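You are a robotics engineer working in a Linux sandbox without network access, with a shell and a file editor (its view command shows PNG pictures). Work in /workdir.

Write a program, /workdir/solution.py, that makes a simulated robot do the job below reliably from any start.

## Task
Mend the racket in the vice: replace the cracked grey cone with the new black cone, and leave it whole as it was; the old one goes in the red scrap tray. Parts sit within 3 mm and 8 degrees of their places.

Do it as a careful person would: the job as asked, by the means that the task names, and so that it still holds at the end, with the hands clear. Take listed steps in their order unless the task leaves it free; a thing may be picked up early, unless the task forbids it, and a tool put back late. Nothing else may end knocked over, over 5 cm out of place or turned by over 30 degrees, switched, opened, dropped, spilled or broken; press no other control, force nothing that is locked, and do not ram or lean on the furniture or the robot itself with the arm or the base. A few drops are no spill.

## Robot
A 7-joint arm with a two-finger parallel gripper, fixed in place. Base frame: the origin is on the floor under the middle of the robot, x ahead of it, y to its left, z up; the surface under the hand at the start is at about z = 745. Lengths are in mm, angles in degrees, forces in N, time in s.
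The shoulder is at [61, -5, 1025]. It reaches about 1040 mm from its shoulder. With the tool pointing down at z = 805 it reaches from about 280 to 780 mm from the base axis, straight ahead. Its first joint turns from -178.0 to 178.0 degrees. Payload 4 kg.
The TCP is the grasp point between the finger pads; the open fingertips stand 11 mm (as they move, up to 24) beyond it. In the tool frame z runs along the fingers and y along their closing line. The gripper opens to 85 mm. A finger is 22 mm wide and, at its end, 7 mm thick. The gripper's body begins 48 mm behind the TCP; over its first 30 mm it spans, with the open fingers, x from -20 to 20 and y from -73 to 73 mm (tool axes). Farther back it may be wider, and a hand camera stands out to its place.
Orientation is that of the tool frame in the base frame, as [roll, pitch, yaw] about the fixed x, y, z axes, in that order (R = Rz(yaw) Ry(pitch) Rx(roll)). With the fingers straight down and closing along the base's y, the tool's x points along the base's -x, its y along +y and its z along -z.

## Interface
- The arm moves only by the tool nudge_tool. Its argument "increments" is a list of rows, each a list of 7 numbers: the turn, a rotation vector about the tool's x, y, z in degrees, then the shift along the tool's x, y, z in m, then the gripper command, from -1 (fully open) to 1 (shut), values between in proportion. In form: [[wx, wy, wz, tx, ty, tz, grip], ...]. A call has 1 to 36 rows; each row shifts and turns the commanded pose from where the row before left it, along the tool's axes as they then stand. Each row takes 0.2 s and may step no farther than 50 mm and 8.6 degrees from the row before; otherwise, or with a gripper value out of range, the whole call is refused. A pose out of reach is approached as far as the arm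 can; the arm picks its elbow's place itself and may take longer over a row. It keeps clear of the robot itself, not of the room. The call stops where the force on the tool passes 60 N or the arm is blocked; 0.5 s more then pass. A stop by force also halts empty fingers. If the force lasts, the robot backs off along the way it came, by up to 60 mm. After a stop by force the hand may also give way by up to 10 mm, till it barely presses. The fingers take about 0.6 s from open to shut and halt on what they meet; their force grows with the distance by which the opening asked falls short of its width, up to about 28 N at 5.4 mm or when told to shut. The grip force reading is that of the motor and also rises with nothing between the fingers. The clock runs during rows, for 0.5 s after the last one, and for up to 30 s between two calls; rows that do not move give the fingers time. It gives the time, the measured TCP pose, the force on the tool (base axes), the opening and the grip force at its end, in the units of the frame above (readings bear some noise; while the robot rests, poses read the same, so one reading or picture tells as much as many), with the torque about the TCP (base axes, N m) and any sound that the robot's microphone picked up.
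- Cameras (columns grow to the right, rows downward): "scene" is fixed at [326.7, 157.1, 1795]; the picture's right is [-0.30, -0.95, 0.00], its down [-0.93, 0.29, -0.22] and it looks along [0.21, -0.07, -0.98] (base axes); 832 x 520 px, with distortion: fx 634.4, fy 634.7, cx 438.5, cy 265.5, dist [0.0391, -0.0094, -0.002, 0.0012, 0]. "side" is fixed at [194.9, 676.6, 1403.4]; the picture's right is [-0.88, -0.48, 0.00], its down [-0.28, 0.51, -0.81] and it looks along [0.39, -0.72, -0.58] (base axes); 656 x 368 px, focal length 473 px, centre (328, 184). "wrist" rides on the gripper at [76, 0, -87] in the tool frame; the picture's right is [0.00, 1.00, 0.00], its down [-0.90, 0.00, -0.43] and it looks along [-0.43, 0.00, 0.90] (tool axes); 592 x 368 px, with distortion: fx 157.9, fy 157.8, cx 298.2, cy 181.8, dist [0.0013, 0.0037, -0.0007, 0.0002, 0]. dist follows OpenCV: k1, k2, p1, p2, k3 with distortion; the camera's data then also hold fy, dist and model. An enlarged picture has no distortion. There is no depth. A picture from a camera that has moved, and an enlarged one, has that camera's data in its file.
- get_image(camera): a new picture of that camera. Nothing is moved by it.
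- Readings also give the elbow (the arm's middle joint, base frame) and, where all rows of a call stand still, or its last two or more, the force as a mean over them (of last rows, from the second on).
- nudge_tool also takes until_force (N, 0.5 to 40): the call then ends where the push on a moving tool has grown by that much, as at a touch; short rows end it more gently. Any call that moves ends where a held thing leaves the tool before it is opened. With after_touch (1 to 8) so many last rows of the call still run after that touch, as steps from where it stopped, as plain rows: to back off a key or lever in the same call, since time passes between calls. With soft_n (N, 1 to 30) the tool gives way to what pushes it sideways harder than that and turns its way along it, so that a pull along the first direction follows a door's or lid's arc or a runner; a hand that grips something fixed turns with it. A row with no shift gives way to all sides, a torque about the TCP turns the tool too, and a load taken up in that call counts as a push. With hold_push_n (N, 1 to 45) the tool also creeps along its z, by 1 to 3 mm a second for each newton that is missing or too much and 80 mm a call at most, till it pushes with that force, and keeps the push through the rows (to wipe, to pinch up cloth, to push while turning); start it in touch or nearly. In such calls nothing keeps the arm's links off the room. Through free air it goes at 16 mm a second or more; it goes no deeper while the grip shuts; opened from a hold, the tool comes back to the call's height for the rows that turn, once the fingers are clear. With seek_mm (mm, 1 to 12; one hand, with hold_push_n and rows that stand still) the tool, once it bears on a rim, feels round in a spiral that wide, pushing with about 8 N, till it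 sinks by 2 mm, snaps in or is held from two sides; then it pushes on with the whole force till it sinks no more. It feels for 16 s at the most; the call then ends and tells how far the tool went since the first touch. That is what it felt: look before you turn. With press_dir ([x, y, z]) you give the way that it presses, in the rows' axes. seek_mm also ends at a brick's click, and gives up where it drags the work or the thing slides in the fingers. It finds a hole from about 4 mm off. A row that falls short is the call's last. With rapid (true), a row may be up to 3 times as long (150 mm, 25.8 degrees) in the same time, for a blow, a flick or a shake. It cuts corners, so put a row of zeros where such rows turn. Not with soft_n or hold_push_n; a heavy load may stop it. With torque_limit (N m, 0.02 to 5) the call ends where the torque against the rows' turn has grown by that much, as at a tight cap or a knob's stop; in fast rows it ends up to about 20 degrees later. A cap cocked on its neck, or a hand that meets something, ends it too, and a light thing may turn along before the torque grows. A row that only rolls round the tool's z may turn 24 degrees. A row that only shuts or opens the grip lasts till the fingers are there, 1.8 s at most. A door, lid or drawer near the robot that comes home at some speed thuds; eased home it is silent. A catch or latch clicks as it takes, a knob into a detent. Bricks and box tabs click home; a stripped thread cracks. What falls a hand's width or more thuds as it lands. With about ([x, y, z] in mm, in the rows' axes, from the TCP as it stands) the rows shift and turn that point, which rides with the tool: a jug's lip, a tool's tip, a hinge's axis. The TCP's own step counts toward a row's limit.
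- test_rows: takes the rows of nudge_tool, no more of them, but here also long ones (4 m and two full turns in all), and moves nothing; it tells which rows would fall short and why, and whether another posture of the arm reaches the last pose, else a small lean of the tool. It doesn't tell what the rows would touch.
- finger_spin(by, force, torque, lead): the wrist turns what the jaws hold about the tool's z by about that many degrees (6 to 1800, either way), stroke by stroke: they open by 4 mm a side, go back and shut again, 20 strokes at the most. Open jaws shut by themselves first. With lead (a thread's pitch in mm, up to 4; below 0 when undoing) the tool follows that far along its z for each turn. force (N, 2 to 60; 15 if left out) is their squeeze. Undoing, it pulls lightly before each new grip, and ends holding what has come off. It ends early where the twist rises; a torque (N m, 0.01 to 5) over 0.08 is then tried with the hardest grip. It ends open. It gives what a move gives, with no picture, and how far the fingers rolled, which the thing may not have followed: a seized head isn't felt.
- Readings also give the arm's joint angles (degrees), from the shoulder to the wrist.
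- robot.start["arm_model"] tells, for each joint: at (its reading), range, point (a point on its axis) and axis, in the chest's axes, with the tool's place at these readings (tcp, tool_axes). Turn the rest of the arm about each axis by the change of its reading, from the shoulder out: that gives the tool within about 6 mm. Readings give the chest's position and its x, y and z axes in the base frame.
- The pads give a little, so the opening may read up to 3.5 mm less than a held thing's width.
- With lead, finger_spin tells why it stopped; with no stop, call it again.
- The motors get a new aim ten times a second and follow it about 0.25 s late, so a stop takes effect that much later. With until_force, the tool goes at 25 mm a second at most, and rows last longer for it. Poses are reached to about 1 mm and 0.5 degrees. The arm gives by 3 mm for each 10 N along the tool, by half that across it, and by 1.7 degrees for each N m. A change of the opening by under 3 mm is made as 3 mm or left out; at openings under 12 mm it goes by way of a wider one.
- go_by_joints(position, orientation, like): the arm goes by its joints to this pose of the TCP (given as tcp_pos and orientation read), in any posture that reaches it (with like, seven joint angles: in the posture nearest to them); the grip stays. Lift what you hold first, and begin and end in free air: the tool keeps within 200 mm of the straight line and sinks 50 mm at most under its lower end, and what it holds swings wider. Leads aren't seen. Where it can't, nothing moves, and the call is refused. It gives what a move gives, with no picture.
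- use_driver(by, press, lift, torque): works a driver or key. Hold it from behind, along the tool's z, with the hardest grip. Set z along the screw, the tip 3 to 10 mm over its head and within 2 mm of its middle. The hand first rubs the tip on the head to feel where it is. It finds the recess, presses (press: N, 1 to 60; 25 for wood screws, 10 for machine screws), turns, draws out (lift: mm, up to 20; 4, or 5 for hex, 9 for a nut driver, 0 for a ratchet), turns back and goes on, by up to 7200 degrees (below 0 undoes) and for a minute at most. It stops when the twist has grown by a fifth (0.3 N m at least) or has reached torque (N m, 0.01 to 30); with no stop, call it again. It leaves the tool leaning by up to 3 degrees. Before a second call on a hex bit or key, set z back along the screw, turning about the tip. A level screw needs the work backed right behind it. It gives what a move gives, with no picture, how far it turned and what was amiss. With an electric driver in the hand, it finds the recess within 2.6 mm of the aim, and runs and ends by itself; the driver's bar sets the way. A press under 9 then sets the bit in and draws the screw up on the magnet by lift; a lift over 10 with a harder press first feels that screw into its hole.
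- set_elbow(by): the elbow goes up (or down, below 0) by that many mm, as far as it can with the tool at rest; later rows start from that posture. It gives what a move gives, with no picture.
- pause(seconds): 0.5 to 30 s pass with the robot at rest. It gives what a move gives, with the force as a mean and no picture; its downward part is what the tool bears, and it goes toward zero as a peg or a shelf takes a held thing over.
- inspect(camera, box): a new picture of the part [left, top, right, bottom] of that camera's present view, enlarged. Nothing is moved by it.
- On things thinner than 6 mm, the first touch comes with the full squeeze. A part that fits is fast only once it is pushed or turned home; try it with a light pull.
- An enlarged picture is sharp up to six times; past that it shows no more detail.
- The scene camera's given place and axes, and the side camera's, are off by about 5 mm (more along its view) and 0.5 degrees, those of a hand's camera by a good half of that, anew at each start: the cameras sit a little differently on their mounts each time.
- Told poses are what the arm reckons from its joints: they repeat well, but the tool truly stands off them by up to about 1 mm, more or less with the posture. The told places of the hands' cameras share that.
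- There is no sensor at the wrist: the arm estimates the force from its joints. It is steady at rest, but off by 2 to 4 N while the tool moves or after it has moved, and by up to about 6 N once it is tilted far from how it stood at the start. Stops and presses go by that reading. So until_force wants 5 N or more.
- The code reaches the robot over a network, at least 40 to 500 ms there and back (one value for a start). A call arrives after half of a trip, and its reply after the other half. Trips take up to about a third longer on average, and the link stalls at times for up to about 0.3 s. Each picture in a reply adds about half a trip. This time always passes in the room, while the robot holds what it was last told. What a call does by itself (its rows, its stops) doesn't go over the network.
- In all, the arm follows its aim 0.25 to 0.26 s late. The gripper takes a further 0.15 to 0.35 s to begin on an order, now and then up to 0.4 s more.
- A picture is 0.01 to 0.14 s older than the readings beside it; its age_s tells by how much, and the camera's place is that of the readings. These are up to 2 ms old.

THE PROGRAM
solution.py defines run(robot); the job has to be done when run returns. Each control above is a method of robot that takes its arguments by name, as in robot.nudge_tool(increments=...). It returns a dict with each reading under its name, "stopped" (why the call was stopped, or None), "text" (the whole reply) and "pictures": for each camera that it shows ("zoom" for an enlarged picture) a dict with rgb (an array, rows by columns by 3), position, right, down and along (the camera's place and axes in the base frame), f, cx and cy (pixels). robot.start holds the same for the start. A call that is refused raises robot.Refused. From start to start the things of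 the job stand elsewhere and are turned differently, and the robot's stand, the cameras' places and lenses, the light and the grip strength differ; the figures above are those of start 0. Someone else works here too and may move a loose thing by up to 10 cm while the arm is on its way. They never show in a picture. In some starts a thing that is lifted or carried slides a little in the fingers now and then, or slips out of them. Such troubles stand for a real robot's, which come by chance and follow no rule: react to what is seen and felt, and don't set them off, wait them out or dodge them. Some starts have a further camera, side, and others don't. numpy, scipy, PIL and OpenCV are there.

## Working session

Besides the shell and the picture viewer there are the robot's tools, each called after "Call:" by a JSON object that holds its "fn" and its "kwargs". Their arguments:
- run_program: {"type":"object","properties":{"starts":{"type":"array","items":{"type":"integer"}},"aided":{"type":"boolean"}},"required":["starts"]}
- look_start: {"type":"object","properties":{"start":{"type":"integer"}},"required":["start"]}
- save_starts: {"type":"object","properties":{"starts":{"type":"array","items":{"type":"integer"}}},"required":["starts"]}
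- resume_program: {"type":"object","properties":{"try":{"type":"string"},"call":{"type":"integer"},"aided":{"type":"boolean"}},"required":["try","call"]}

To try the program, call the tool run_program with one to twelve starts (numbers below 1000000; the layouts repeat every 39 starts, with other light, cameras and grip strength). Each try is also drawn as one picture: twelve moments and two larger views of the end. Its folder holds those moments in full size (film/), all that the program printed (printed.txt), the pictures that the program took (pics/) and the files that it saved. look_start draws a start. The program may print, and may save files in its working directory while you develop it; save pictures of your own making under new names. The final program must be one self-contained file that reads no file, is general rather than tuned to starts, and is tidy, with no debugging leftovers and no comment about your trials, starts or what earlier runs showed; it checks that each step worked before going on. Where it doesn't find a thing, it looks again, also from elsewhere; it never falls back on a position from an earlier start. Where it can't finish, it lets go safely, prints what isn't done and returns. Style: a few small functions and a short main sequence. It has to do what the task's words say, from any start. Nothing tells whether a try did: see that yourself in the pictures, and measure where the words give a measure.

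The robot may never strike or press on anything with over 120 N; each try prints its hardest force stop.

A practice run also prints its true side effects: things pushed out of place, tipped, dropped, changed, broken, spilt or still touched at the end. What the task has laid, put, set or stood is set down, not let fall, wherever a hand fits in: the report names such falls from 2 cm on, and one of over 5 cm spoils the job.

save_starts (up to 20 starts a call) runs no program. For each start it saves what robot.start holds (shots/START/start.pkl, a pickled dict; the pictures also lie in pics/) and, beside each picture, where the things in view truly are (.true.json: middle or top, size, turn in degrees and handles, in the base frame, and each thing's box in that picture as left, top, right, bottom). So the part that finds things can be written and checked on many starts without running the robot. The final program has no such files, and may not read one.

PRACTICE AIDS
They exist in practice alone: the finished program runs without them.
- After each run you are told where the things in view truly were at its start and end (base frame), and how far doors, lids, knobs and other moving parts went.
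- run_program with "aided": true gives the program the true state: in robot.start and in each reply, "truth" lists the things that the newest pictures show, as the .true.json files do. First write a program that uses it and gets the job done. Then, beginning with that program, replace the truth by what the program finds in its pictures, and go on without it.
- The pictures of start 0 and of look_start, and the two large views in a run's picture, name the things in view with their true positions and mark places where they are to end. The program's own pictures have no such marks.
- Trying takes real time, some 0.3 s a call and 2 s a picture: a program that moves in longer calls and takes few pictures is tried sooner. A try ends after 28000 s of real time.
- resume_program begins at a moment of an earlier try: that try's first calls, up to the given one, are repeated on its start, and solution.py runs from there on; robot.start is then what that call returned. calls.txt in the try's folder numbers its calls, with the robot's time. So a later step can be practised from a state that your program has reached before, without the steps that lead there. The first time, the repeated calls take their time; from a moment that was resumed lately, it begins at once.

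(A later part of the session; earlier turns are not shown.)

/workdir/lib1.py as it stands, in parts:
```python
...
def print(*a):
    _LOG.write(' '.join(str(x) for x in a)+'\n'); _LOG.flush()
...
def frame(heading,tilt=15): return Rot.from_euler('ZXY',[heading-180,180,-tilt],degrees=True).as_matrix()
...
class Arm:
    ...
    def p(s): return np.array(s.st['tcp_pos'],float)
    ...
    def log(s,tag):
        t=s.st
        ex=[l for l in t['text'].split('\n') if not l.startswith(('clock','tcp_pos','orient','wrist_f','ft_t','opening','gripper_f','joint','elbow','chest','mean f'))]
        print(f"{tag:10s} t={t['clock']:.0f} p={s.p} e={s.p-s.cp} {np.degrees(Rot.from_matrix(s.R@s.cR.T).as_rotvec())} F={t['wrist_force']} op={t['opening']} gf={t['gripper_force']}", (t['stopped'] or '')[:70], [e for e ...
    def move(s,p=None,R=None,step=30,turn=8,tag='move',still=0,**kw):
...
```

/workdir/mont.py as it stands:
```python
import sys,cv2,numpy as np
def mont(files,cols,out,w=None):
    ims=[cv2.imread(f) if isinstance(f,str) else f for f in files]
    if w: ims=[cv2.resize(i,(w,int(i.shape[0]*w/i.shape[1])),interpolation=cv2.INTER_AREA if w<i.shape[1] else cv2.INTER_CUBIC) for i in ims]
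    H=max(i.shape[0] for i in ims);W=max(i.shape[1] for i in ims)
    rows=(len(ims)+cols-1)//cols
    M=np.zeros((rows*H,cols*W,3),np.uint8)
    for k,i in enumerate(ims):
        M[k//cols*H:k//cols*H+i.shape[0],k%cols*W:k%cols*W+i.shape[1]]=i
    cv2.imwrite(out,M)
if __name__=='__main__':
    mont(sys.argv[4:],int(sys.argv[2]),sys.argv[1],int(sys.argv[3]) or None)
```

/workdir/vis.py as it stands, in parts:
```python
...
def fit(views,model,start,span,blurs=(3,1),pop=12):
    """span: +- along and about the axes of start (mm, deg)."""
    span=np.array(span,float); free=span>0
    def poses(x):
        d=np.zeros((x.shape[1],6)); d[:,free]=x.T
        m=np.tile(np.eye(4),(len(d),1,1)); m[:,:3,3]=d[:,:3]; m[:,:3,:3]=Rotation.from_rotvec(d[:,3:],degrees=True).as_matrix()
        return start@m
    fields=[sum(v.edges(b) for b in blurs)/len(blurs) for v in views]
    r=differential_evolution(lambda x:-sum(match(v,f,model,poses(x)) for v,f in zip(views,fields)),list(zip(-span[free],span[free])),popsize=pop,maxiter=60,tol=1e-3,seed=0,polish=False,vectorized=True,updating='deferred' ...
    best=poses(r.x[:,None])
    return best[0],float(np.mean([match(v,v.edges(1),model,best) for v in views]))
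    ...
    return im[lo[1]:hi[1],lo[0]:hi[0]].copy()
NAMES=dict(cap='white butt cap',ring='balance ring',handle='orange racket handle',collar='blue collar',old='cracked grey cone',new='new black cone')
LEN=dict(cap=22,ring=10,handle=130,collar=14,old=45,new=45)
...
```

```bash
cd /workdir && cat tab.py; python3 tab.py | cut -c1-200 | head -45; ls shots/1 shots/1/pics
```

```text
import json,pickle,glob
for i in range(39):
    s=pickle.load(open(f'shots/{i}/start.pkl','rb'))
    d={}
    for f in glob.glob(f'shots/{i}/pics/*.true.json'):
        for t in json.load(open(f))['things']:
            if 'centre' in t: d[t['name']]=t
    print(i,'tcp',s['tcp_pos'],s['orientation'],list(s['pictures']), s['chest position'], s['pictures']['scene']['position'])
    print('    ',' | '.join(f"{n.split()[-2][:4]}{n.split()[-1][:4]} {[int(x) for x in t['centre']]} y{t['yaw']:.0f} t{t['tilt']}" for n,t in sorted(d.items())))
0 tcp [452.0, -85.8, 1063.2] [180.0, 0.0, 180.0] ['scene', 'wrist', 'side'] [-0.2, 0.2, 1024.8] [ 326.7  157.1 1795. ]
     balaring [646, 305, 804] y-90 t90 | bluecoll [646, 162, 804] y-90 t90 | greycone [646, 133, 804] y-90 t90 | blaccone [477, 45, 758] y100 t90 | rackhand [646, 235, 804] y90 t90 | scratray [499, 17
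1 tcp [241.4, 288.4, 1107.7] [179.9, 0.0, -179.9] ['scene', 'wrist', 'side'] [-0.0, -0.1, 1024.8] [ 359.5 -203.9 1852.5]
     balaring [646, 305, 804] y-90 t90 | bluecoll [646, 162, 804] y-90 t90 | greycone [646, 133, 804] y-90 t90 | blaccone [443, 80, 758] y50 t90 | rackhand [646, 235, 804] y90 t90 | buttcap [646, 321,
2 tcp [515.1, -53.0, 1060.2] [-180.0, 0.0, -179.9] ['scene', 'wrist', 'side'] [0.2, 0.2, 1025.0] [ 262.4  122.8 1781.2]
     balaring [646, 305, 804] y-90 t90 | bluecoll [646, 162, 804] y-90 t90 | greycone [646, 133, 804] y-90 t90 | handleaf [847, 112, 878] y-91 t0 | blaccone [529, 15, 758] y100 t90 | rackhand [646, 23
3 tcp [510.2, -186.7, 1043.9] [-180.0, 0.0, -180.0] ['scene', 'wrist', 'side'] [-0.1, -0.3, 1024.9] [ 235.9  109.9 1780.8]
     balaring [646, 254, 804] y-90 t90 | bluecoll [646, 112, 804] y-90 t90 | greycone [646, 83, 804] y-90 t90 | blaccone [426, 44, 758] y107 t90 | rackhand [646, 184, 804] y90 t90 | buttcap [646, 271,
4 tcp [438.6, -70.2, 1057.1] [-179.9, -0.1, 180.0] ['scene', 'wrist', 'side'] [0.1, -0.0, 1025.0] [ 540.3  152.9 1898.3]
     balaring [596, 355, 804] y-90 t90 | bluecoll [596, 212, 804] y-90 t90 | greycone [596, 183, 804] y-90 t90 | blaccone [358, 44, 758] y76 t90 | rackhand [596, 285, 804] y90 t90 | buttcap [596, 371,
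5 tcp [459.8, -15.9, 1067.3] [-180.0, 0.1, -180.0] ['scene', 'wrist', 'side'] [-0.0, -0.0, 1024.6] [ 136.7  137.5 2121. ]
     balaring [596, 205, 804] y-90 t90 | bluecoll [596, 62, 804] y-90 t90 | greycone [596, 33, 804] y-90 t90 | blaccone [505, -151, 758] y72 t90 | rackhand [596, 135, 804] y90 t90 | scratray [592, 263
6 tcp [437.4, 142.6, 1044.9] [180.0, 0.0, -180.0] ['scene', 'wrist', 'side'] [0.0, 0.2, 1024.6] [ 235.5 -308.5 1824.5]
     balaring [596, 205, 804] y-90 t90 | bluecoll [596, 62, 804] y-90 t90 | greycone [596, 33, 804] y-90 t90 | blaccone [447, -128, 758] y113 t90 | rackhand [596, 135, 804] y90 t90 | scratray [628, 26
7 tcp [495.9, -61.7, 1014.2] [-179.9, 0.0, -179.9] ['scene', 'wrist', 'side'] [-0.0, 0.1, 1024.7] [ 347.9  176.4 1800.5]
     balaring [646, 305, 804] y-90 t90 | bluecoll [646, 162, 804] y-90 t90 | greycone [646, 133, 804] y-90 t90 | blaccone [553, 25, 758] y65 t90 | rackhand [646, 235, 804] y90 t90 | scratray [549, 151
8 tcp [271.2, 356.1, 1034.8] [-180.0, 0.0, 180.0] ['scene', 'wrist', 'side'] [0.1, -0.1, 1024.9] [ 386.3  -75.  1880.2]
     balaring [696, 205, 804] y-90 t90 | bluecoll [696, 62, 804] y-90 t90 | greycone [696, 33, 804] y-90 t90 | blaccone [569, -35, 758] y54 t90 | rackhand [696, 135, 804] y90 t90 | scratray [600, 240,
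9 tcp [450.6, 206.8, 1033.4] [180.0, 0.0, -180.0] ['scene', 'wrist', 'side'] [0.1, -0.0, 1024.8] [ 307.8 -265.2 1726.5]
     balaring [646, 255, 804] y-90 t90 | bluecoll [646, 112, 804] y-90 t90 | greycone [646, 83, 804] y-90 t90 | blaccone [589, 57, 758] y101 t90 | rackhand [646, 185, 804] y90 t90 | scratray [621, 202
10 tcp [498.5, -217.0, 1031.1] [-180.0, 0.1, -179.9] ['scene', 'wrist', 'side'] [-0.2, 0.1, 1024.8] [ 131.4  169.  1761.1]
     balaring [596, 305, 804] y-90 t90 | bluecoll [596, 162, 804] y-90 t90 | greycone [596, 133, 804] y-90 t90 | blaccone [363, 47, 758] y116 t90 | rackhand [596, 235, 804] y90 t90 | buttcap [596, 321
11 tcp [459.9, -16.2, 1077.9] [180.0, 0.1, 180.0] ['scene', 'wrist', 'side'] [0.1, -0.0, 1024.9] [ 294.2 -303.7 1814.6]
     balaring [696, 155, 804] y-90 t90 | bluecoll [696, 12, 804] y-90 t90 | greycone [696, -17, 804] y-90 t90 | blaccone [546, -43, 758] y57 t90 | rackhand [696, 85, 804] y90 t90 | scratray [678, 133,
12 tcp [423.4, -108.4, 1113.1] [-180.0, -0.1, -180.0] ['scene', 'wrist', 'side'] [0.1, 0.0, 1024.8] [ 287.1  298.1 1845.2]
     balaring [596, 204, 804] y-90 t90 | bluecoll [596, 62, 804] y-90 t90 | greycone [596, 33, 804] y-90 t90 | blaccone [391, -107, 758] y95 t90 | rackhand [596, 134, 804] y90 t90 | scratray [412, 31,
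13 tcp [449.1, 96.5, 1056.9] [180.0, 0.0, -179.9] ['scene', 'wrist', 'side'] [-0.0, 0.0, 1024.9] [ 239.8 -224.  1832.3]
     balaring [596, 205, 804] y-90 t90 | bluecoll [596, 62, 804] y-90 t90 | greycone [596, 33, 804] y-90 t90 | blaccone [371, -70, 758] y95 t90 | rackhand [596, 135, 804] y90 t90 | scratray [624, 176,
14 tcp [439.1, -319.5, 1067.0] [180.0, 0.0, -180.0] ['scene', 'wrist', 'side'] [0.1, -0.1, 1024.7] [ 263.7  233.1 1791.4]
     balaring [596, 205, 804] y-90 t90 | bluecoll [596, 62, 804] y-90 t90 | greycone [596, 33, 804] y-90 t90 | blaccone [497, -108, 758] y102 t90 | rackhand [596, 135, 804] y90 t90 | buttcap [596, 221
15 tcp [537.0, -84.1, 1035.4] [-180.0, 0.0, -179.9] ['scene', 'wrist', 'side'] [0.1, -0.1, 1024.8] [ 712.1  -83.  1884.2]
     balaring [696, 155, 804] y-90 t90 | bluecoll [696, 12, 804] y-90 t90 | greycone [696, -17, 804] y-90 t90 | blaccone [616, -196, 758] y93 t90 | rackhand [696, 85, 804] y90 t90 | scratray [535, 10,
16 tcp [459.7, -24.1, 1054.6] [180.0, 0.1, 180.0] ['scene', 'wrist', 'side'] [-0.0, -0.1, 1024.7] [ 771.  -100.2 2182.4]
     balaring [646, 205, 804] y-90 t90 | bluecoll [646, 62, 804] y-90 t90 | greycone [646, 33, 804] y-90 t90 | handleaf [805, 149, 878] y-86 t0 | blaccone [460, -85, 758] y58 t90 | rackhand [646, 135,
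17 tcp [463.1, -136.8, 1051.2] [180.0, 0.1, 180.0] ['scene', 'wrist', 'side'] [0.0, -0.2, 1024.7] [ 144.2  213.5 2164.1]
     balaring [646, 255, 804] y-90 t90 | bluecoll [646, 112, 804] y-90 t90 | greycone [646, 83, 804] y-90 t90 | blaccone [469, -84, 758] y99 t90 | rackhand [646, 185, 804] y90 t90 | buttcap [646, 271,
18 tcp [342.0, 333.3, 1031.2] [179.9, 0.0, 180.0] ['scene', 'wrist', 'side'] [0.2, 0.1, 1024.6] [ 337.4 -165.4 1832.5]
     balaring [646, 254, 804] y-90 t90 | bluecoll [646, 112, 804] y-90 t90 | greycone [646, 83, 804] y-90 t90 | blaccone [476, 20, 758] y82 t90 | rackhand [646, 184, 804] y90 t90 | scratray [568, 268,
19 tcp [399.8, -227.5, 1105.6] [-180.0, 0.0, 180.0] ['scene', 'wrist', 'side'] [0.0, 0.1, 1024.8] [ 379.3  236.1 1816.8]
     balaring [696, 305, 804] y-90 t90 | bluecoll [696, 162, 804] y-90 t90 | greycone [696, 133, 804] y-90 t90 | blaccone [444, 46, 758] y60 t90 | rackhand [696, 235, 804] y90 t90 | buttcap [696, 321,
20 tcp [463.3, -284.1, 1029.5] [-180.0, 0.0, -179.9] ['scene', 'wrist', 'side'] [-0.1, -0.0, 1024.9] [ 163.6  145.2 1853.5]
     balaring [596, 205, 804] y-90 t90 | bluecoll [596, 62, 804] y-90 t90 | greycone [596, 33, 804] y-90 t90 | blaccone [400, -108, 758] y87 t90 | rackhand [596, 135, 804] y90 t90 | buttcap [596, 221,
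21 tcp [457.0, -65.6, 1027.2] [180.0, 0.0, -180.0] ['scene', 'wrist', 'side'] [-0.1, 0.1, 1024.9] [ 387.5   20.  1835.9]
     balaring [696, 255, 804] y-90 t90 | bluecoll [696, 112, 804] y-90 t90 | greycone [696, 83, 804] y-90 t90 | blaccone [522, 13, 758] y119 t90 | rackhand [696, 185, 804] y90 t90 | scratray [539, 151
22 tcp [478.6, -74.0, 1054.8] [-180.0, 0.1, -179.9] ['scene', 'wrist', 'side'] [-0.0, -0.0, 1024.8] [ 233.5  195.8 1854.4]
shots/1:
pics
start.pkl

shots/1/pics:
000_scene.json
000_scene.png
000_scene.true.json
000_side.json
000_side.png
000_side.true.json
000_wrist.json
000_wrist.png
000_wrist.true.json
```

```bash
cd /workdir && python3 mont.py v/m.png 4 444 runs/008_start159/{03*,04*,05*,06*,07*,08*,09*,12*,15*,22*,23*,24*,28*,29*,30*,31*}.png
```

```text
(no output)
```

View /workdir/v/m.png

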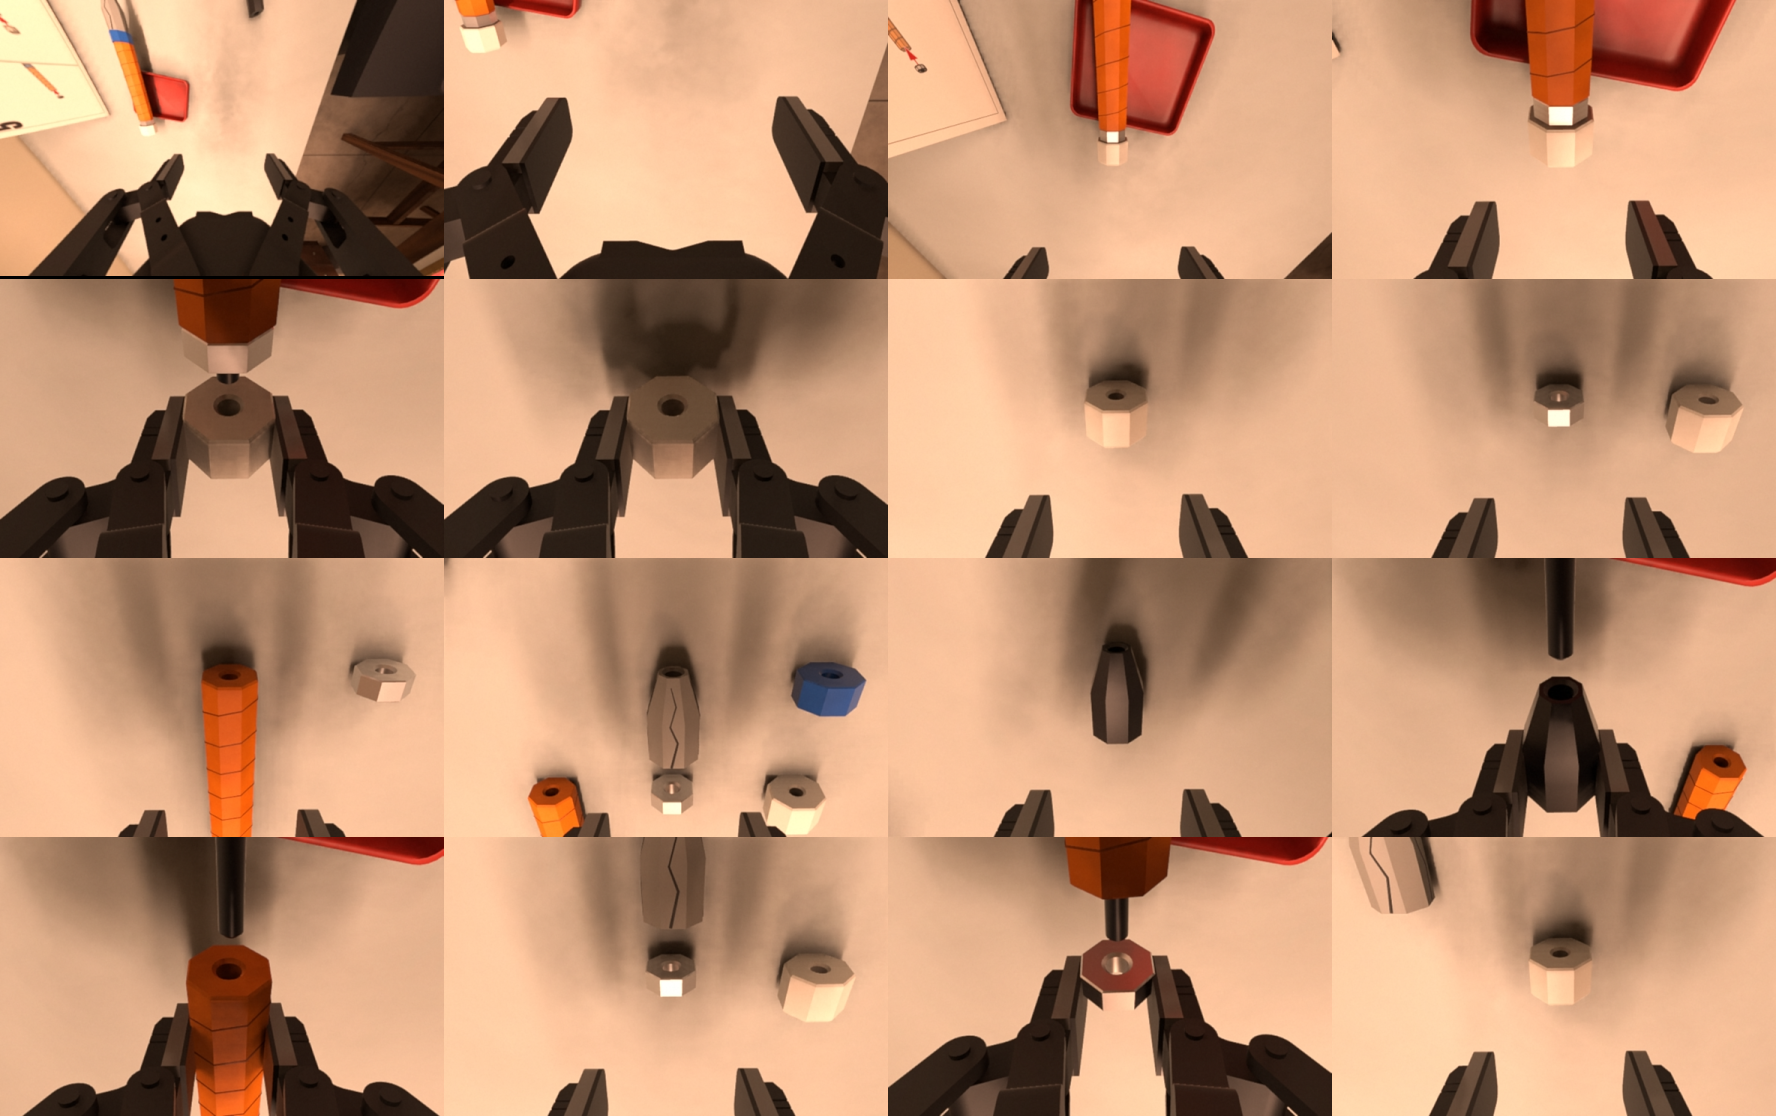

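```bash
cd /workdir && cat > core.py <<'E'
"""Mend the racket: strip the grip off its shaft, scrap the cracked cone, rebuild with the new one.

Poses are 4 x 4 matrices, lengths are in mm. A part's frame lies in the middle of its front face
(the one toward the racket's head), with x along its bore and z through a flat. The shaft's frame
is that of a seated cone. Things are found by fitting their edges to the hand camera's pictures.
"""
from collections import namedtuple
from itertools import product

import cv2
import numpy as np
from numpy.linalg import inv, norm
from scipy.optimize import differential_evolution
from scipy.spatial.transform import Rotation

TABLE = 745.0
SHAFT_HEIGHT = 59.5
TIP = 213.5
SHOULDER = np.array([61.0, -5.0, 1025.0])
UPPER_ARM, FOREARM, HAND_LENGTH = 421.0, 314.0, 309.5
TRAY_LENGTH, TRAY_WIDTH, TRAY_RIM, TRAY_FLOOR = 120.0, 95.0, 28.0, 4.0
GOOD_FIT = 0.22
TRIES = 5


class Mishap(Exception):
    """A step did not work."""


# ---------------------------------------------------------------- geometry

def shift(x=0.0, y=0.0, z=0.0):
    pose = np.eye(4)
    pose[:3, 3] = x, y, z
    return pose


def turn(order, *degrees):
    pose = np.eye(4)
    pose[:3, :3] = Rotation.from_euler(order, [degrees], degrees=True).as_matrix()[0]
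    return pose


def apply(pose, points):
    return points @ np.swapaxes(pose[..., :3, :3], -1, -2) + pose[..., None, :3, 3]


def origin(pose):
    return pose[:3, 3]


def bearing(vector):
    return np.degrees(np.arctan2(vector[1], vector[0]))


def pointing_down(place, heading, tilt=15):
    """Tool pose whose camera looks toward heading, the fingers leaning that way by tilt."""
    return shift(*place) @ turn('ZY', heading, 180 - tilt)


def coordinates(tool):
    """Place, yaw, pitch and roll of the tool, with the yaw that the wrist can take."""
    yaw, pitch, roll = Rotation.from_matrix((tool @ turn('X', 180))[:3, :3]).as_euler('ZYX', degrees=True)
    arm = bearing(origin(tool) - SHOULDER)
    return np.r_[origin(tool), arm + (yaw - arm + 180) % 360 - 180, pitch, roll]


def between(start, goal, step):
    a, b = coordinates(start), coordinates(goal)
    count = int(max(norm((b - a)[:3]) / step, norm((b - a)[3:]) / 7)) + 1
    return [shift(*c[:3]) @ turn('ZYX', c[3], c[4], c[5] + 180) for c in np.linspace(a, b, count + 1)]


def reachable(tool):
    """Whether elbow and wrist stay within their ranges at this pose."""
    wrist = origin(tool) - HAND_LENGTH * tool[:3, 2] - SHOULDER
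    span = norm(wrist)
    if not 300 < span < UPPER_ARM + FOREARM - 8:
        return False
    bend = np.arccos((span ** 2 + FOREARM ** 2 - UPPER_ARM ** 2) / (2 * span * FOREARM))
    forearm = turn('ZY', bearing(wrist), np.degrees(bend - np.arcsin(wrist[2] / span)))[:3, 0]
    twist = coordinates(tool)[3] - bearing(origin(tool) - SHOULDER)
    return forearm @ tool[:3, 2] > np.cos(np.radians(110)) and abs(twist) < 160 and tool[2, 2] < -0.65


def box_points(box, gap=6.0):
    """Points on the faces of a box that is given as its x, y and z ranges."""
    ticks = [np.linspace(low, high, int(abs(high - low) / gap) + 2) for low, high in box]
    points = np.stack(np.meshgrid(*ticks), axis=-1).reshape(-1, 3)
    return points[(points[..., None] == np.array(box)).any(axis=(1, 2))]


# ---------------------------------------------------------------- shapes

def outline(edges, gap=2.0):
    """Points along edges (start, end, normals of the two faces), with directions and normals."""
    rows = []
    for start, end, *normals in edges:
        way = np.subtract(end, start)
        count = max(1, round(norm(way) / gap))
        rows += [[start + way * (k + 0.5) / count, way / norm(way), *normals] for k in range(count)]
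    return np.array(rows, np.float32).transpose(1, 0, 2)


def octagon_edges(profile, bores):
    """Edges of an eight-sided part; profile lists (x, width across flats), bores the open ends."""
    def corner(i, k):
        angle, radius = (k + 0.5) * np.pi / 4, profile[i][1] / 2 / np.cos(np.pi / 8)
        return profile[i][0], radius * np.cos(angle), radius * np.sin(angle)

    def facet(i, k):
        if not 0 <= i < len(profile) - 1:
            return np.sign(i), 0, 0
        run, rise = np.subtract(profile[i + 1], profile[i]) * (1, 0.5)
        return -rise, run * np.cos(k * np.pi / 4), run * np.sin(k * np.pi / 4)

    edges = []
    for i, k in product(range(len(profile)), range(8)):
        edges.append((corner(i, k - 1), corner(i, k), facet(i - 1, k), facet(i, k)))
        if i + 1 < len(profile) and profile[i + 1][0] - profile[i][0] > 3:
            edges.append((corner(i, k), corner(i + 1, k), facet(i, k), facet(i, k + 1)))
    for x in bores:
        rim = [(x, 5 * np.cos(a), 5 * np.sin(a)) for a in np.linspace(0, 2 * np.pi, 17)]
        face = (1 if x else -1, 0, 0)
        edges += [(a, b, face, face) for a, b in zip(rim, rim[1:])]
    return edges


def tray_outline():
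    up, edges = (0, 0, 1), []
    for inset in (0, 3):
        x, y = TRAY_LENGTH / 2 - inset, TRAY_WIDTH / 2 - inset
        for s in (-1, 1):
            edges += [((8 - x, s * y, TRAY_RIM), (x - 8, s * y, TRAY_RIM), up, up),
                      ((s * x, 8 - y, TRAY_RIM), (s * x, y - 8, TRAY_RIM), up, up)]
    return outline(edges, 3.0)


def finger_outline():
    """Edges of the fully open finger pads, in the tool's frame."""
    pad = [((9.6, 43.4, 9.5), (9.6, 49.3, 9.5)), ((7.6, 41.9, 9.5), (-6.6, 41.9, 9.5)),
           ((-9.6, 41.9, 6.5), (-9.6, 41.9, -26.3)), ((9.6, 50, 8.5), (9.6, 50, 2.5)),
           ((-9.6, 42.2, -27.3), (-9.6, 43.9, -27.3))]
    back = (0, 0, -1)
    return outline([(np.multiply(a, (1, s, 1)), np.multiply(b, (1, s, 1)), back, back)
                    for a, b in pad for s in (-1, 1)], 1.0)


def finger_reach(opening):
    """How far the fingertips stand beyond the TCP."""
    return np.sqrt(57.5 ** 2 - (opening / 2 - 5.5) ** 2) - 33.5


def hand_points(opening):
    """Points on the fingers, the gripper's body and its camera, in the tool's frame."""
    tip, inner = finger_reach(opening), opening / 2
    points = [box_points(box, 12) for box in ([(-20, 20), (-73, 73), (-78, -48)],
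                                              [(-68, 100), (-22, 22), (-130, -80)],
                                              [(-40, 40), (-45, 45), (-150, -78)])]
    for box in ([(-11, 11), (inner, inner + 8.5), (tip - 38, tip)],
                [(-15, 15), (inner, inner + 34), (-48, tip - 38)]):
        points += [box_points(box), box_points(box) * (1, -1, 1)]
    return np.vstack(points)


Grip = namedtuple('Grip', 'tool width')


class Part:
    """A part of the racket's grip: its shape, its seat on the shaft and the ways to hold it."""

    def __init__(self, name, profile, seat, hold, blind=False):
        self.name, self.seat = name, seat
        self.length, self.width = profile[-1][0], max(width for _, width in profile)
        half, middle = self.width / 2, self.length / 2
        self.box = [(0, self.length), (-half, half), (-half, half)]
        self.middle = shift(middle)
        self.outline = outline(octagon_edges(profile, [0] if blind else [0, self.length]))
        self.rests = [shift(-middle, 0, half), turn('Y', -90), turn('Y', 90) @ shift(-self.length)]
        self.grip = self.pinch(hold, 0, 15)
        self.grips = [self.pinch(hold, heading, tilt) for tilt in (15, 0, -15) for heading in (0, 180)]
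        if self.length < 60:
            self.grips += [self.pinch(middle, heading, tilt) for tilt in (0, 15, -15) for heading in (90, -90)]
            self.grips += [self.pinch(self.length - 9.1, 0, 45), self.pinch(self.length - 9.1, 180, -45),
                           self.pinch(9.1, 180, 45), self.pinch(9.1, 0, -45)]

    def pinch(self, x, heading, tilt):
        """Grip with the fingertips at x, as deep as they go without touching the table."""
        width = self.length if heading % 180 else self.width
        depth = self.width / 2 - 1.3 - 11 * abs(np.sin(np.radians(tilt)))
        return Grip(pointing_down((x, 0, -depth), heading, tilt) @ shift(z=-finger_reach(width)), width)


CONE_PROFILE = [(0, 12.8), (20.2, 25), (45, 25)]
OLD_CONE = Part('cracked cone', CONE_PROFILE, seat=0, hold=36)
NEW_CONE = Part('new cone', CONE_PROFILE, seat=0, hold=36)
COLLAR = Part('collar', [(0, 26), (0.5, 27), (13.5, 27), (14, 26)], seat=45, hold=15.5)
HANDLE = Part('handle', [(0, 23.4), (0.8, 25), (129.3, 25), (130, 23.6)], seat=59, hold=45)
RING = Part('balance ring', [(0, 23), (0.5, 24), (9.5, 24), (10, 23)], seat=189.3, hold=16.5)
CAP = Part('butt cap', [(0, 28.2), (0.9, 30), (20.2, 30), (22, 26.4)], seat=199.5, hold=15, blind=True)
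GRIP_PARTS = [COLLAR, HANDLE, RING, CAP]

# Shaft, ferrule, vice and racket head as boxes in the shaft's frame.
FIXTURE = [[(-70, TIP), (-4, 4), (-4, 4)], [(-12, 0), (-6, 6), (-6, 6)],
           [(-510, -48), (-52, 52), (-60, -43)], [(-510, -68), (-36, 36), (-60, 14)],
           [(-485, -195), (-102, 102), (-9, 9)]]


def racket_outline():
    """The outer edges of the assembled grip, in the shaft's frame."""
    pieces = []
    for part in [OLD_CONE] + GRIP_PARTS:
        edges = part.outline[:, norm(part.outline[0, :, 1:], axis=1) > 5.5]
        edges[0, :, 0] += part.seat
        pieces.append(edges[:, ::2] if part is HANDLE else edges)
    return np.concatenate(pieces, axis=1)


# ---------------------------------------------------------------- seeing

class View:
    """A picture with its camera and its field of edges (direction doubled, so that sign is lost)."""

    def __init__(self, picture, eye_error=np.zeros(3)):
        self.axes = np.array([picture['right'], picture['down'], picture['along']])
        self.eye = picture['position'] + eye_error @ self.axes
        self.focal, self.centre = picture['f'], np.array([picture['cx'], picture['cy']])
        self.rgb = cv2.GaussianBlur(picture['rgb'].astype(np.float32), (0, 0), 1.0)
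        field = ((cv2.Sobel(self.rgb, -1, 1, 0) + 1j * cv2.Sobel(self.rgb, -1, 0, 1)) ** 2).sum(axis=2)
        power = np.abs(field) + 1e-6
        field *= (power / cv2.dilate(power, np.ones((5, 5)))) ** 2 / (power + 12 * np.median(power))
        self.field = np.dstack([field.real, field.imag]).astype(np.float32)

    def project(self, points):
        seen = (points - self.eye) @ self.axes.T
        return self.centre + self.focal * seen[..., :2] / np.maximum(seen[..., 2:], 1)

    def sample(self, image, points):
        return cv2.remap(image, self.project(points).astype(np.float32), None, cv2.INTER_LINEAR)

    def edges(self, blurs):
        return np.mean([cv2.GaussianBlur(self.field, (0, 0), b) * np.hypot(1, 1.15 * b) for b in blurs],
                       axis=0, dtype=np.float32)

    def agreement(self, edges, model, poses):
        """For each pose, how well the model's visible edges lie on the picture's."""
        points, ways, *normals = model
        placed = apply(poses, points)
        way = self.project(apply(poses, points + ways)) - self.project(placed)
        way /= norm(way, axis=-1, keepdims=True) + 1e-9
        found = self.sample(edges, placed)
        hits = (found[..., 0] * (way[..., 1] ** 2 - way[..., 0] ** 2)
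                - found[..., 1] * 2 * way[..., 0] * way[..., 1])
        sight = apply(inv(poses), self.eye[None]) - points
        visible = np.max([(sight * normal).sum(axis=-1) for normal in normals], axis=0) > 0
        visible &= found.any(axis=-1)
        return (hits * visible).sum(axis=1) / (visible.sum(axis=1) + 5)

    def colours(self):
        """Masks of what is orange, blue and red, judged against the table's colour."""
        tint = self.rgb / np.median(self.rgb[:len(self.rgb) // 2], axis=(0, 1))
        r, g, b = np.moveaxis(tint / (tint.sum(axis=2, keepdims=True) + 0.2), 2, 0)
        masks = dict(orange=(r - b > 0.24) & (g - b > 0.08), blue=b - r > 0.13,
                     red=(r - g > 0.14) & (g - b < 0.05))
        return {name: mask.astype(np.float32) for name, mask in masks.items()}

    def blobs(self, mask, height):
        """Places at that height, and areas there, of the mask's patches; the largest first."""
        _, _, stats, pixels = cv2.connectedComponentsWithStats(mask.astype(np.uint8))
        rays = np.c_[(pixels[1:] - self.centre) / self.focal, np.ones(len(pixels) - 1)] @ self.axes
        found = []
        for ray, count in zip(rays, stats[1:, cv2.CC_STAT_AREA]):
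            if ray[2] < -0.2:
                depth = (height - self.eye[2]) / ray[2]
                found.append((self.eye + ray * depth, count * (depth / self.focal) ** 2 / -ray[2]))
        return sorted(found, key=lambda blob: -blob[1])


def fit(views, model, pivot, span, local=np.eye(4), blurs=(3, 1), crowd=12):
    """Best pose, and its score, of a model that stands at local in the frame pivot.

    span tells how far the pivot may shift along and turn about its own axes.
    """
    span = np.array(span, float)
    free = span > 0
    fields = [view.edges(blurs) for view in views]

    def poses(values):
        steps = np.zeros((values.shape[1], 6))
        steps[:, free] = values.T
        moves = np.tile(np.eye(4), (len(steps), 1, 1))
        moves[:, :3, 3] = steps[:, :3]
        moves[:, :3, :3] = Rotation.from_rotvec(steps[:, 3:], degrees=True).as_matrix()
        return pivot @ moves @ local

    def cost(values):
        return -sum(view.agreement(field, model, poses(values)) for view, field in zip(views, fields))

    result = differential_evolution(cost, list(zip(-span[free], span[free])), 'randtobest1bin', maxiter=60,
                                    popsize=crowd, tol=1e-3, recombination=0.9, seed=0, polish=False,
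                                    init='sobol', updating='deferred', vectorized=True)
    best = poses(result.x[:, None])
    return best[0], np.mean([view.agreement(view.edges([1]), model, best) for view in views])


def guess_shaft(view):
    """Rough shaft pose from the blue collar and the orange handle behind it, or None."""
    masks = view.colours()
    middles = np.linspace(HANDLE.seat + 10, RING.seat - 10, 12)[:, None] * (1, 0, 0)
    poses = np.array([shift(*place) @ turn('Z', heading) @ inv(shift(COLLAR.seat) @ COLLAR.middle)
                      for place, area in view.blobs(masks['blue'], TABLE + SHAFT_HEIGHT) if area > 100
                      for heading in range(0, 360, 2)])
    if not len(poses):
        return None
    cover = view.sample(cv2.GaussianBlur(masks['orange'], (0, 0), 2), apply(poses, middles)).mean(axis=1)
    return poses[cover.argmax()] if cover.max() > 0.5 else None


def fit_resting(view, part, place, reach):
    """Best pose, and its score, of a part that lies or stands within reach of a place."""
    def fit_from(heading, rest, sweep):
        rough, _ = fit([view], part.outline[:, ::2], shift(*place) @ turn('Z', heading),
                       [reach, reach, 0, 0, 0, sweep], rest, blurs=(8, 4, 2), crowd=20)
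        return fit([view], part.outline, rough @ inv(rest), [4, 4, 0, 0, 0, 10], rest)

    lying, *standing = part.rests
    fits = [fit_from(heading, lying, 40) for heading in range(0, 360, 60)]
    fits += [fit_from(0, rest, 25) for rest in standing if part.length < 60]
    return max(fits, key=lambda found: found[1])


# ---------------------------------------------------------------- the arm

class Arm:
    """Moves to tool poses and takes pictures with the hand's camera."""

    def __init__(self, robot):
        self.robot, self.reading = robot, robot.start
        self.aim, self.jaws = self.tool, -1.0
        self.camera = View(robot.start['pictures']['wrist'])
        self.to_camera = self.tool
        self.eye_error = np.zeros(3)

    @property
    def tool(self):
        return shift(*self.reading['tcp_pos']) @ turn('xyz', *self.reading['orientation'])

    @property
    def opening(self):
        return self.reading['opening']

    def swing(self, goal):
        """Go by joints into a posture that leaves the wrist room both ways."""
        x, y, z, yaw, pitch, roll = coordinates(goal).tolist()
        base = float(bearing(origin(goal) - SHOULDER))
        self.reading = self.robot.go_by_joints(position=[x, y, z], orientation=[roll + 180, pitch, yaw],
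                                               like=[base, 35, 0, 75, 0, 70, yaw - base])
        self.aim = self.tool

    def move(self, goal, step=30, **guard):
        """Go straight to goal; False if the move was stopped on its way."""
        path = between(self.aim, goal, step)
        steps = [inv(a) @ b for a, b in zip(path, path[1:])]
        rows = [np.r_[Rotation.from_matrix(s[:3, :3]).as_rotvec(degrees=True), origin(s) / 1000,
                      self.jaws].tolist() for s in steps]
        for first in range(0, len(rows), 36):
            self.reading = self.robot.nudge_tool(increments=rows[first:first + 36], **guard)
            if self.reading['stopped']:
                self.aim = self.tool
                return False
        self.aim = goal
        if norm(self.reading['wrist_force']) < 4:
            trust = 1.0 if norm(origin(self.tool) - origin(goal)) > 2 else 0.3
            self.aim = shift(*trust * (origin(self.tool) - origin(goal))) @ goal
        return True

    def set_jaws(self, opening):
        self.jaws = float(np.clip(1 - 2 * opening / 85, -1, 1))
        self.reading = self.robot.nudge_tool(increments=[[0.0] * 6 + [self.jaws]] * 2)

    def look(self, place=None, zoom=1.0):
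        """Picture of the whole view, or enlarged around a place."""
        size = np.array(self.camera.rgb.shape[1::-1])
        half = middle = size / 2
        if place is not None:
            half = half / zoom
            middle = self.camera.project(apply(self.to_camera @ inv(self.tool), place[None]))[0]
            middle = np.clip(middle, half, size - half)
        reply = self.robot.inspect(camera='wrist', box=np.r_[middle - half, middle + half].astype(int).tolist())
        return View(reply['pictures']['zoom'], self.eye_error)
E
cat > off1.py <<'E'
from core import *
import pickle,glob,time
np.set_printoptions(precision=1,suppress=True,linewidth=200)
NAMES={CAP:'white butt cap',RING:'balance ring',HANDLE:'orange racket handle',COLLAR:'blue collar',OLD_CONE:'cracked grey cone',NEW_CONE:'new black cone'}
def load(d,tag,err=np.zeros(3)):
    f=glob.glob(d+'/*_'+tag+'.pkl')[0]
    s=pickle.load(open(f,'rb')); s['pic']['rgb']=cv2.imread(f[:-4]+'.png')[...,::-1]
    s['view']=View(s['pic'],err); s['T']={x['name']:x for x in s.get('truth') or [] if 'centre' in x}
    s['tool']=np.eye(4); s['tool'][:3,:3]=s['R']; s['tool'][:3,3]=s['p']
    return s
def calib(d):
    s=load(d,'fingers'); m,sc=fit([s['view']],finger_outline(),s['tool'],[10,10,12,0,0,1.2])
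    return s['view'].axes@(origin(s['tool'])-origin(m)),sc
if __name__=='__main__':
  ims=[]
  for d in sorted(glob.glob('runs/008*')):
    e,sc=calib(d); s=load(d,'surveyA',e); v=s['view']; g=guess_shaft(v); T=s['T']
    M=v.colours(); ims.append((np.dstack([M['blue'],M['orange']*.6,np.maximum(M['red'],M['orange'])])*255).astype(np.uint8)[:230])
    true=np.array(T['cracked grey cone']['centre'])-[0,22.5,0]
    print(d,e,round(sc,2),None if g is None else (origin(g)-true,bearing(g[:3,0])),[(p.round(),int(a)) for p,a in v.blobs(M['red'],TABLE+15)[:2]],T.get('red scrap tray',{}).get('centre'))
    if g is None: continue
    t=time.time(); vs=[load(d,t,e)['view'] for t in('racket','above_cap')]
    m,sc=fit(vs,racket_outline(),g@shift(130),[15,15,6,0,0,6],shift(-130),blurs=(6,3,1),crowd=16)
    print('    racket',apply(m,np.array([[TIP,0,0]]))[0]-true-[0,TIP,0],round(bearing(m[:3,0]),2),round(sc,2),round(time.time()-t,1))
  from mont import mont; mont(ims,3,'v/m.png',444)
E
python3 off1.py
```

```text
Traceback (most recent call last):
TypeError: fit.<locals>.cost() takes 1 positional argument but 15 were given

The above exception was the direct cause of the following exception:

Traceback (most recent call last):
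TypeError: The map-like callable must be of the form f(func, iterable)

The above exception was the direct cause of the following exception:

Traceback (most recent call last):
  File "/workdir/off1.py", line 17, in <module>
    e,sc=calib(d); s=load(d,'surveyA',e); v=s['view']; g=guess_shaft(v); T=s['T']
         ~~~~~^^^
  File "/workdir/off1.py", line 12, in calib
    s=load(d,'fingers'); m,sc=fit([s['view']],finger_outline(),s['tool'],[10,10,12,0,0,1.2])
                              ~~~^^^^^^^^^^^^^^^^^^^^^^^^^^^^^^^^^^^^^^^^^^^^^^^^^^^^^^^^^^^
  File "/workdir/core.py", line 299, in fit
    result = differential_evolution(cost, list(zip(-span[free], span[free])), 'randtobest1bin', maxiter=60,
RuntimeError: The map-like callable must be of the form f(func, iterable), returning a sequence of numbers the same length as 'iterable'
```

View /workdir/v/m.png

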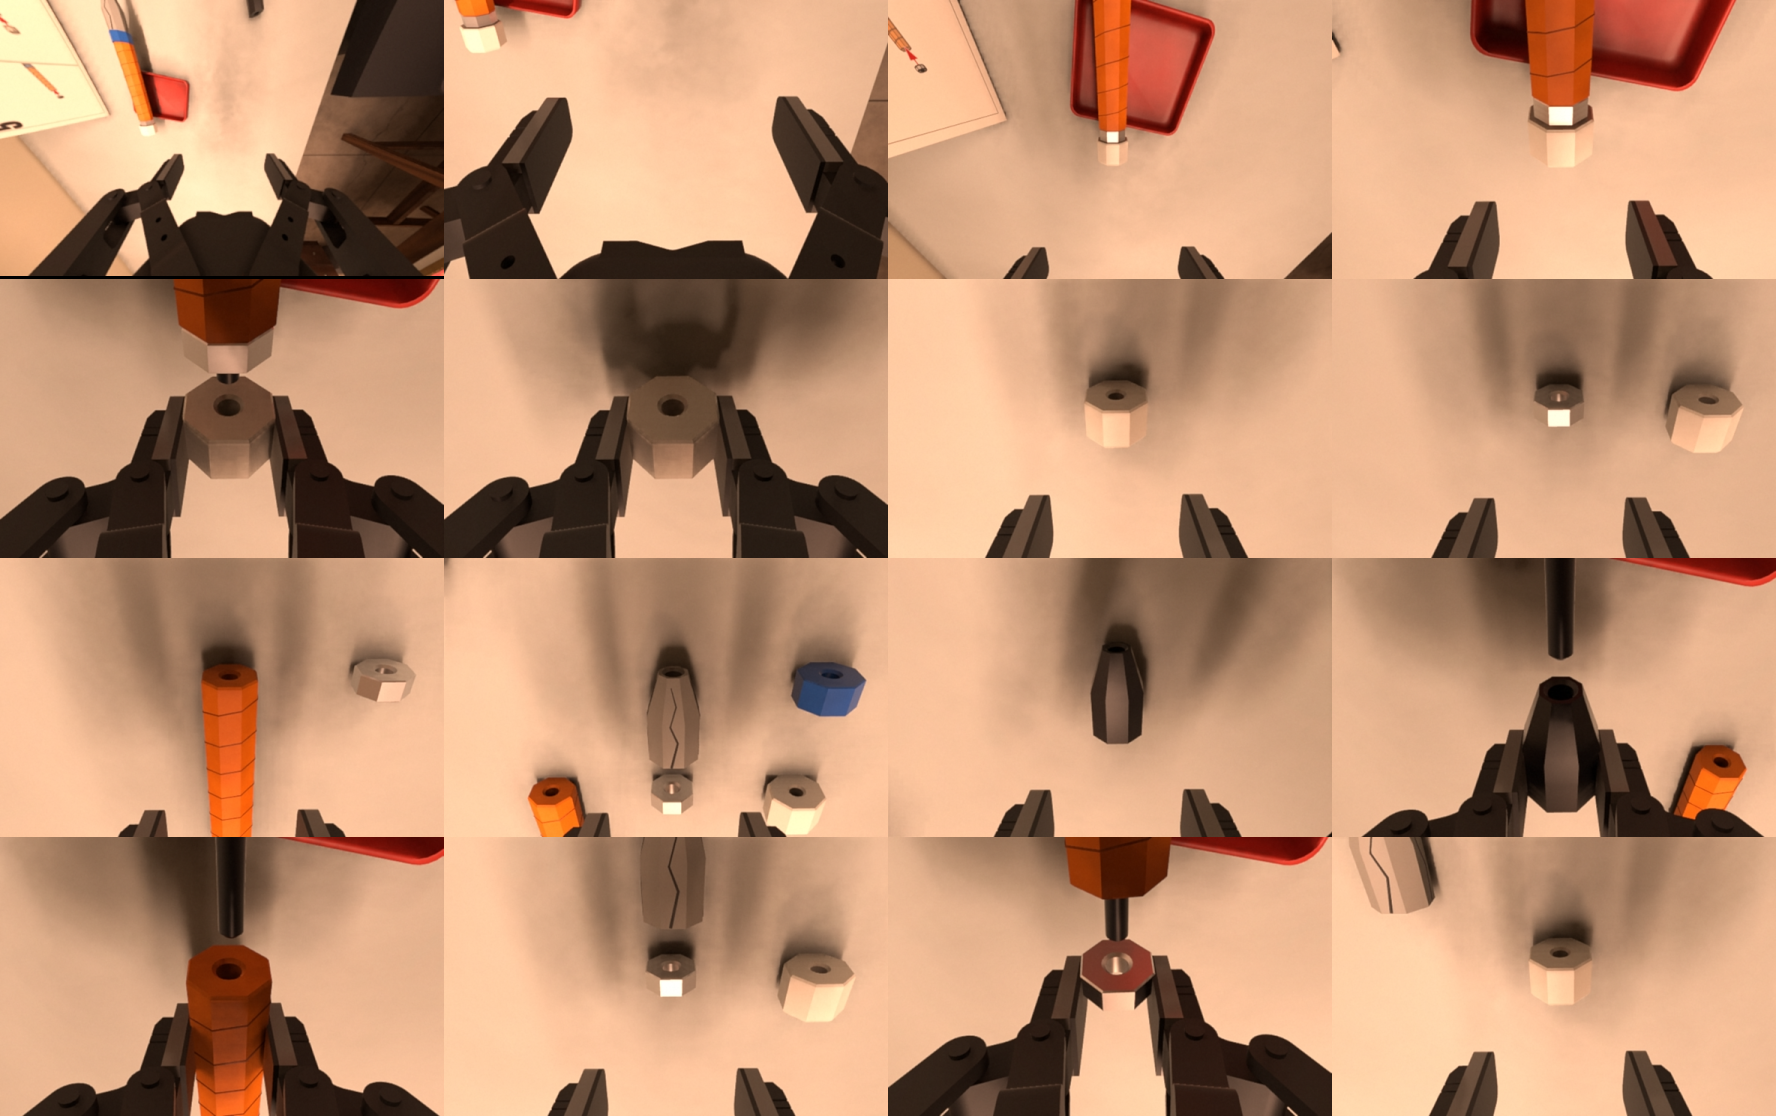

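```bash
cd /workdir && python3 - <<'E'
s=open('core.py').read()
s=s.replace("""    result = differential_evolution(cost, list(zip(-span[free], span[free])), 'randtobest1bin', maxiter=60,
                                    popsize=crowd, tol=1e-3, recombination=0.9, seed=0, polish=False,
                                    init='sobol', updating='deferred', vectorized=True)""","""    result = differential_evolution(cost, list(zip(-span[free], span[free])), strategy='randtobest1bin',
                                    maxiter=60, popsize=crowd, tol=1e-3, recombination=0.9, seed=0,
                                    polish=False, init='sobol', updating='deferred', vectorized=True)""")
open('core.py','w').write(s)
E
python3 off1.py 2>&1 | tail -30
```

```text
runs/008_start118 [-0.8  1.  -2. ] 0.68 (array([4.8, 0.4, 0.5]), np.float64(92.0)) [(array([-800.,  854.,  760.]), 49366), (array([-840., 1729.,  760.]), 25646)] [604.0, 185.0, 759.0]
    racket [ 0.3 -1.3  1.3] 89.49 0.35 1.5
runs/008_start159 [-1.1  1.3 -3.5] 0.75 (array([6.1, 3.1, 0.5]), np.float64(96.00000000000001)) [(array([-804.,  872.,  760.]), 35836), (array([-861., 1755.,  760.]), 29080)] [624.0, 210.0, 759.0]
    racket [0.7 0.1 0.6] 90.32 0.4 1.7
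runs/008_start199 [-1.  -0.5 -0.4] 0.66 (array([0.2, 1.7, 0.5]), np.float64(89.99999999999999)) [(array([-821.,  843.,  760.]), 35098), (array([-867., 1722.,  760.]), 14983)] None
    racket [ 0.4  0.7 -0.4] 90.37 0.38 1.6
runs/008_start244 [-1.9 -0.6 -4.5] 0.79 (array([2.3, 4.2, 0.5]), np.float64(89.99999999999999)) [(array([-818.,  800.,  760.]), 27875), (array([682., 202., 760.]), 11432)] [674.0, 195.0, 759.0]
    racket [ 0.1 -1.   0.9] 90.43 0.42 1.2
runs/008_start287 [-2.4 -2.  -4.6] 0.76 (array([-1.4, -0.3,  0.5]), np.float64(89.99999999999999)) [(array([-798.,  802.,  760.]), 26117), (array([611., 303., 760.]), 11772)] [604.0, 295.0, 759.0]
    racket [0.1 0.2 1.4] 90.06 0.45 1.3
runs/008_start329 [ 0.   0.4 -4.8] 0.69 (array([2.9, 1.8, 0.5]), np.float64(92.0)) [(array([-774.,  872.,  760.]), 36244), (array([-806., 1662.,  760.]), 28213)] [613.0, 243.0, 759.0]
    racket [-0.9 -0.2  2.4] 90.21 0.4 1.4
runs/008_start370 [-0.2  1.7 -6.8] 0.76 (array([2.1, 4.7, 0.5]), np.float64(92.0)) [(array([-831., 1701.,  760.]), 53234), (array([-736.,  845.,  760.]), 28922)] [583.0, 165.0, 759.0]
    racket [-0.1 -0.1 -0. ] 90.46 0.4 1.3
runs/008_start411 [ 0.8 -1.8 -1.4] 0.7 (array([1.5, 2.4, 0.5]), np.float64(92.0)) [(array([-772.,  864.,  760.]), 46328), (array([-797., 1659.,  760.]), 27373)] [539.0, 151.0, 759.0]
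    racket [ 0.3 -0.2  1.5] 90.3 0.41 1.2
runs/008_start453 [ 2.8 -1.  -6.4] 0.71 (array([1.6, 3.2, 0.5]), np.float64(89.99999999999999)) [(array([-769.,  893.,  760.]), 24374), (array([-830., 1723.,  760.]), 21165)] [712.0, 156.0, 759.0]
    racket [ 0.4 -0.6  1. ] 90.32 0.4 1.3
runs/008_start495 [ 0.9  2.2 -1.8] 0.68 (array([1.1, 5.9, 0.5]), np.float64(89.99999999999999)) [(array([-814.,  921.,  760.]), 26087), (array([684., 314., 760.]), 9671)] [689.0, 301.0, 759.0]
    racket [-0.3  0.2  0.1] 90.1 0.36 1.2
runs/008_start537 [0.3 1.1 3.2] 0.7 (array([3.8, 3.6, 0.5]), np.float64(92.0)) [(array([-788.,  876.,  760.]), 37234), (array([-848., 1768.,  760.]), 12362)] None
    racket [ 0.5 -0.1  0.8] 89.92 0.4 1.5
runs/008_start577 [ 1.3  1.  -1.7] 0.69 (array([ 1. , -9.9,  0.5]), np.float64(88.0)) [(array([-745., 1650.,  760.]), 7183), (array([-693.,  956.,  760.]), 3859)] [714.0, -124.0, 759.0]
    racket [ 0.3 -0.8  1.5] 90.07 0.4 1.3
```

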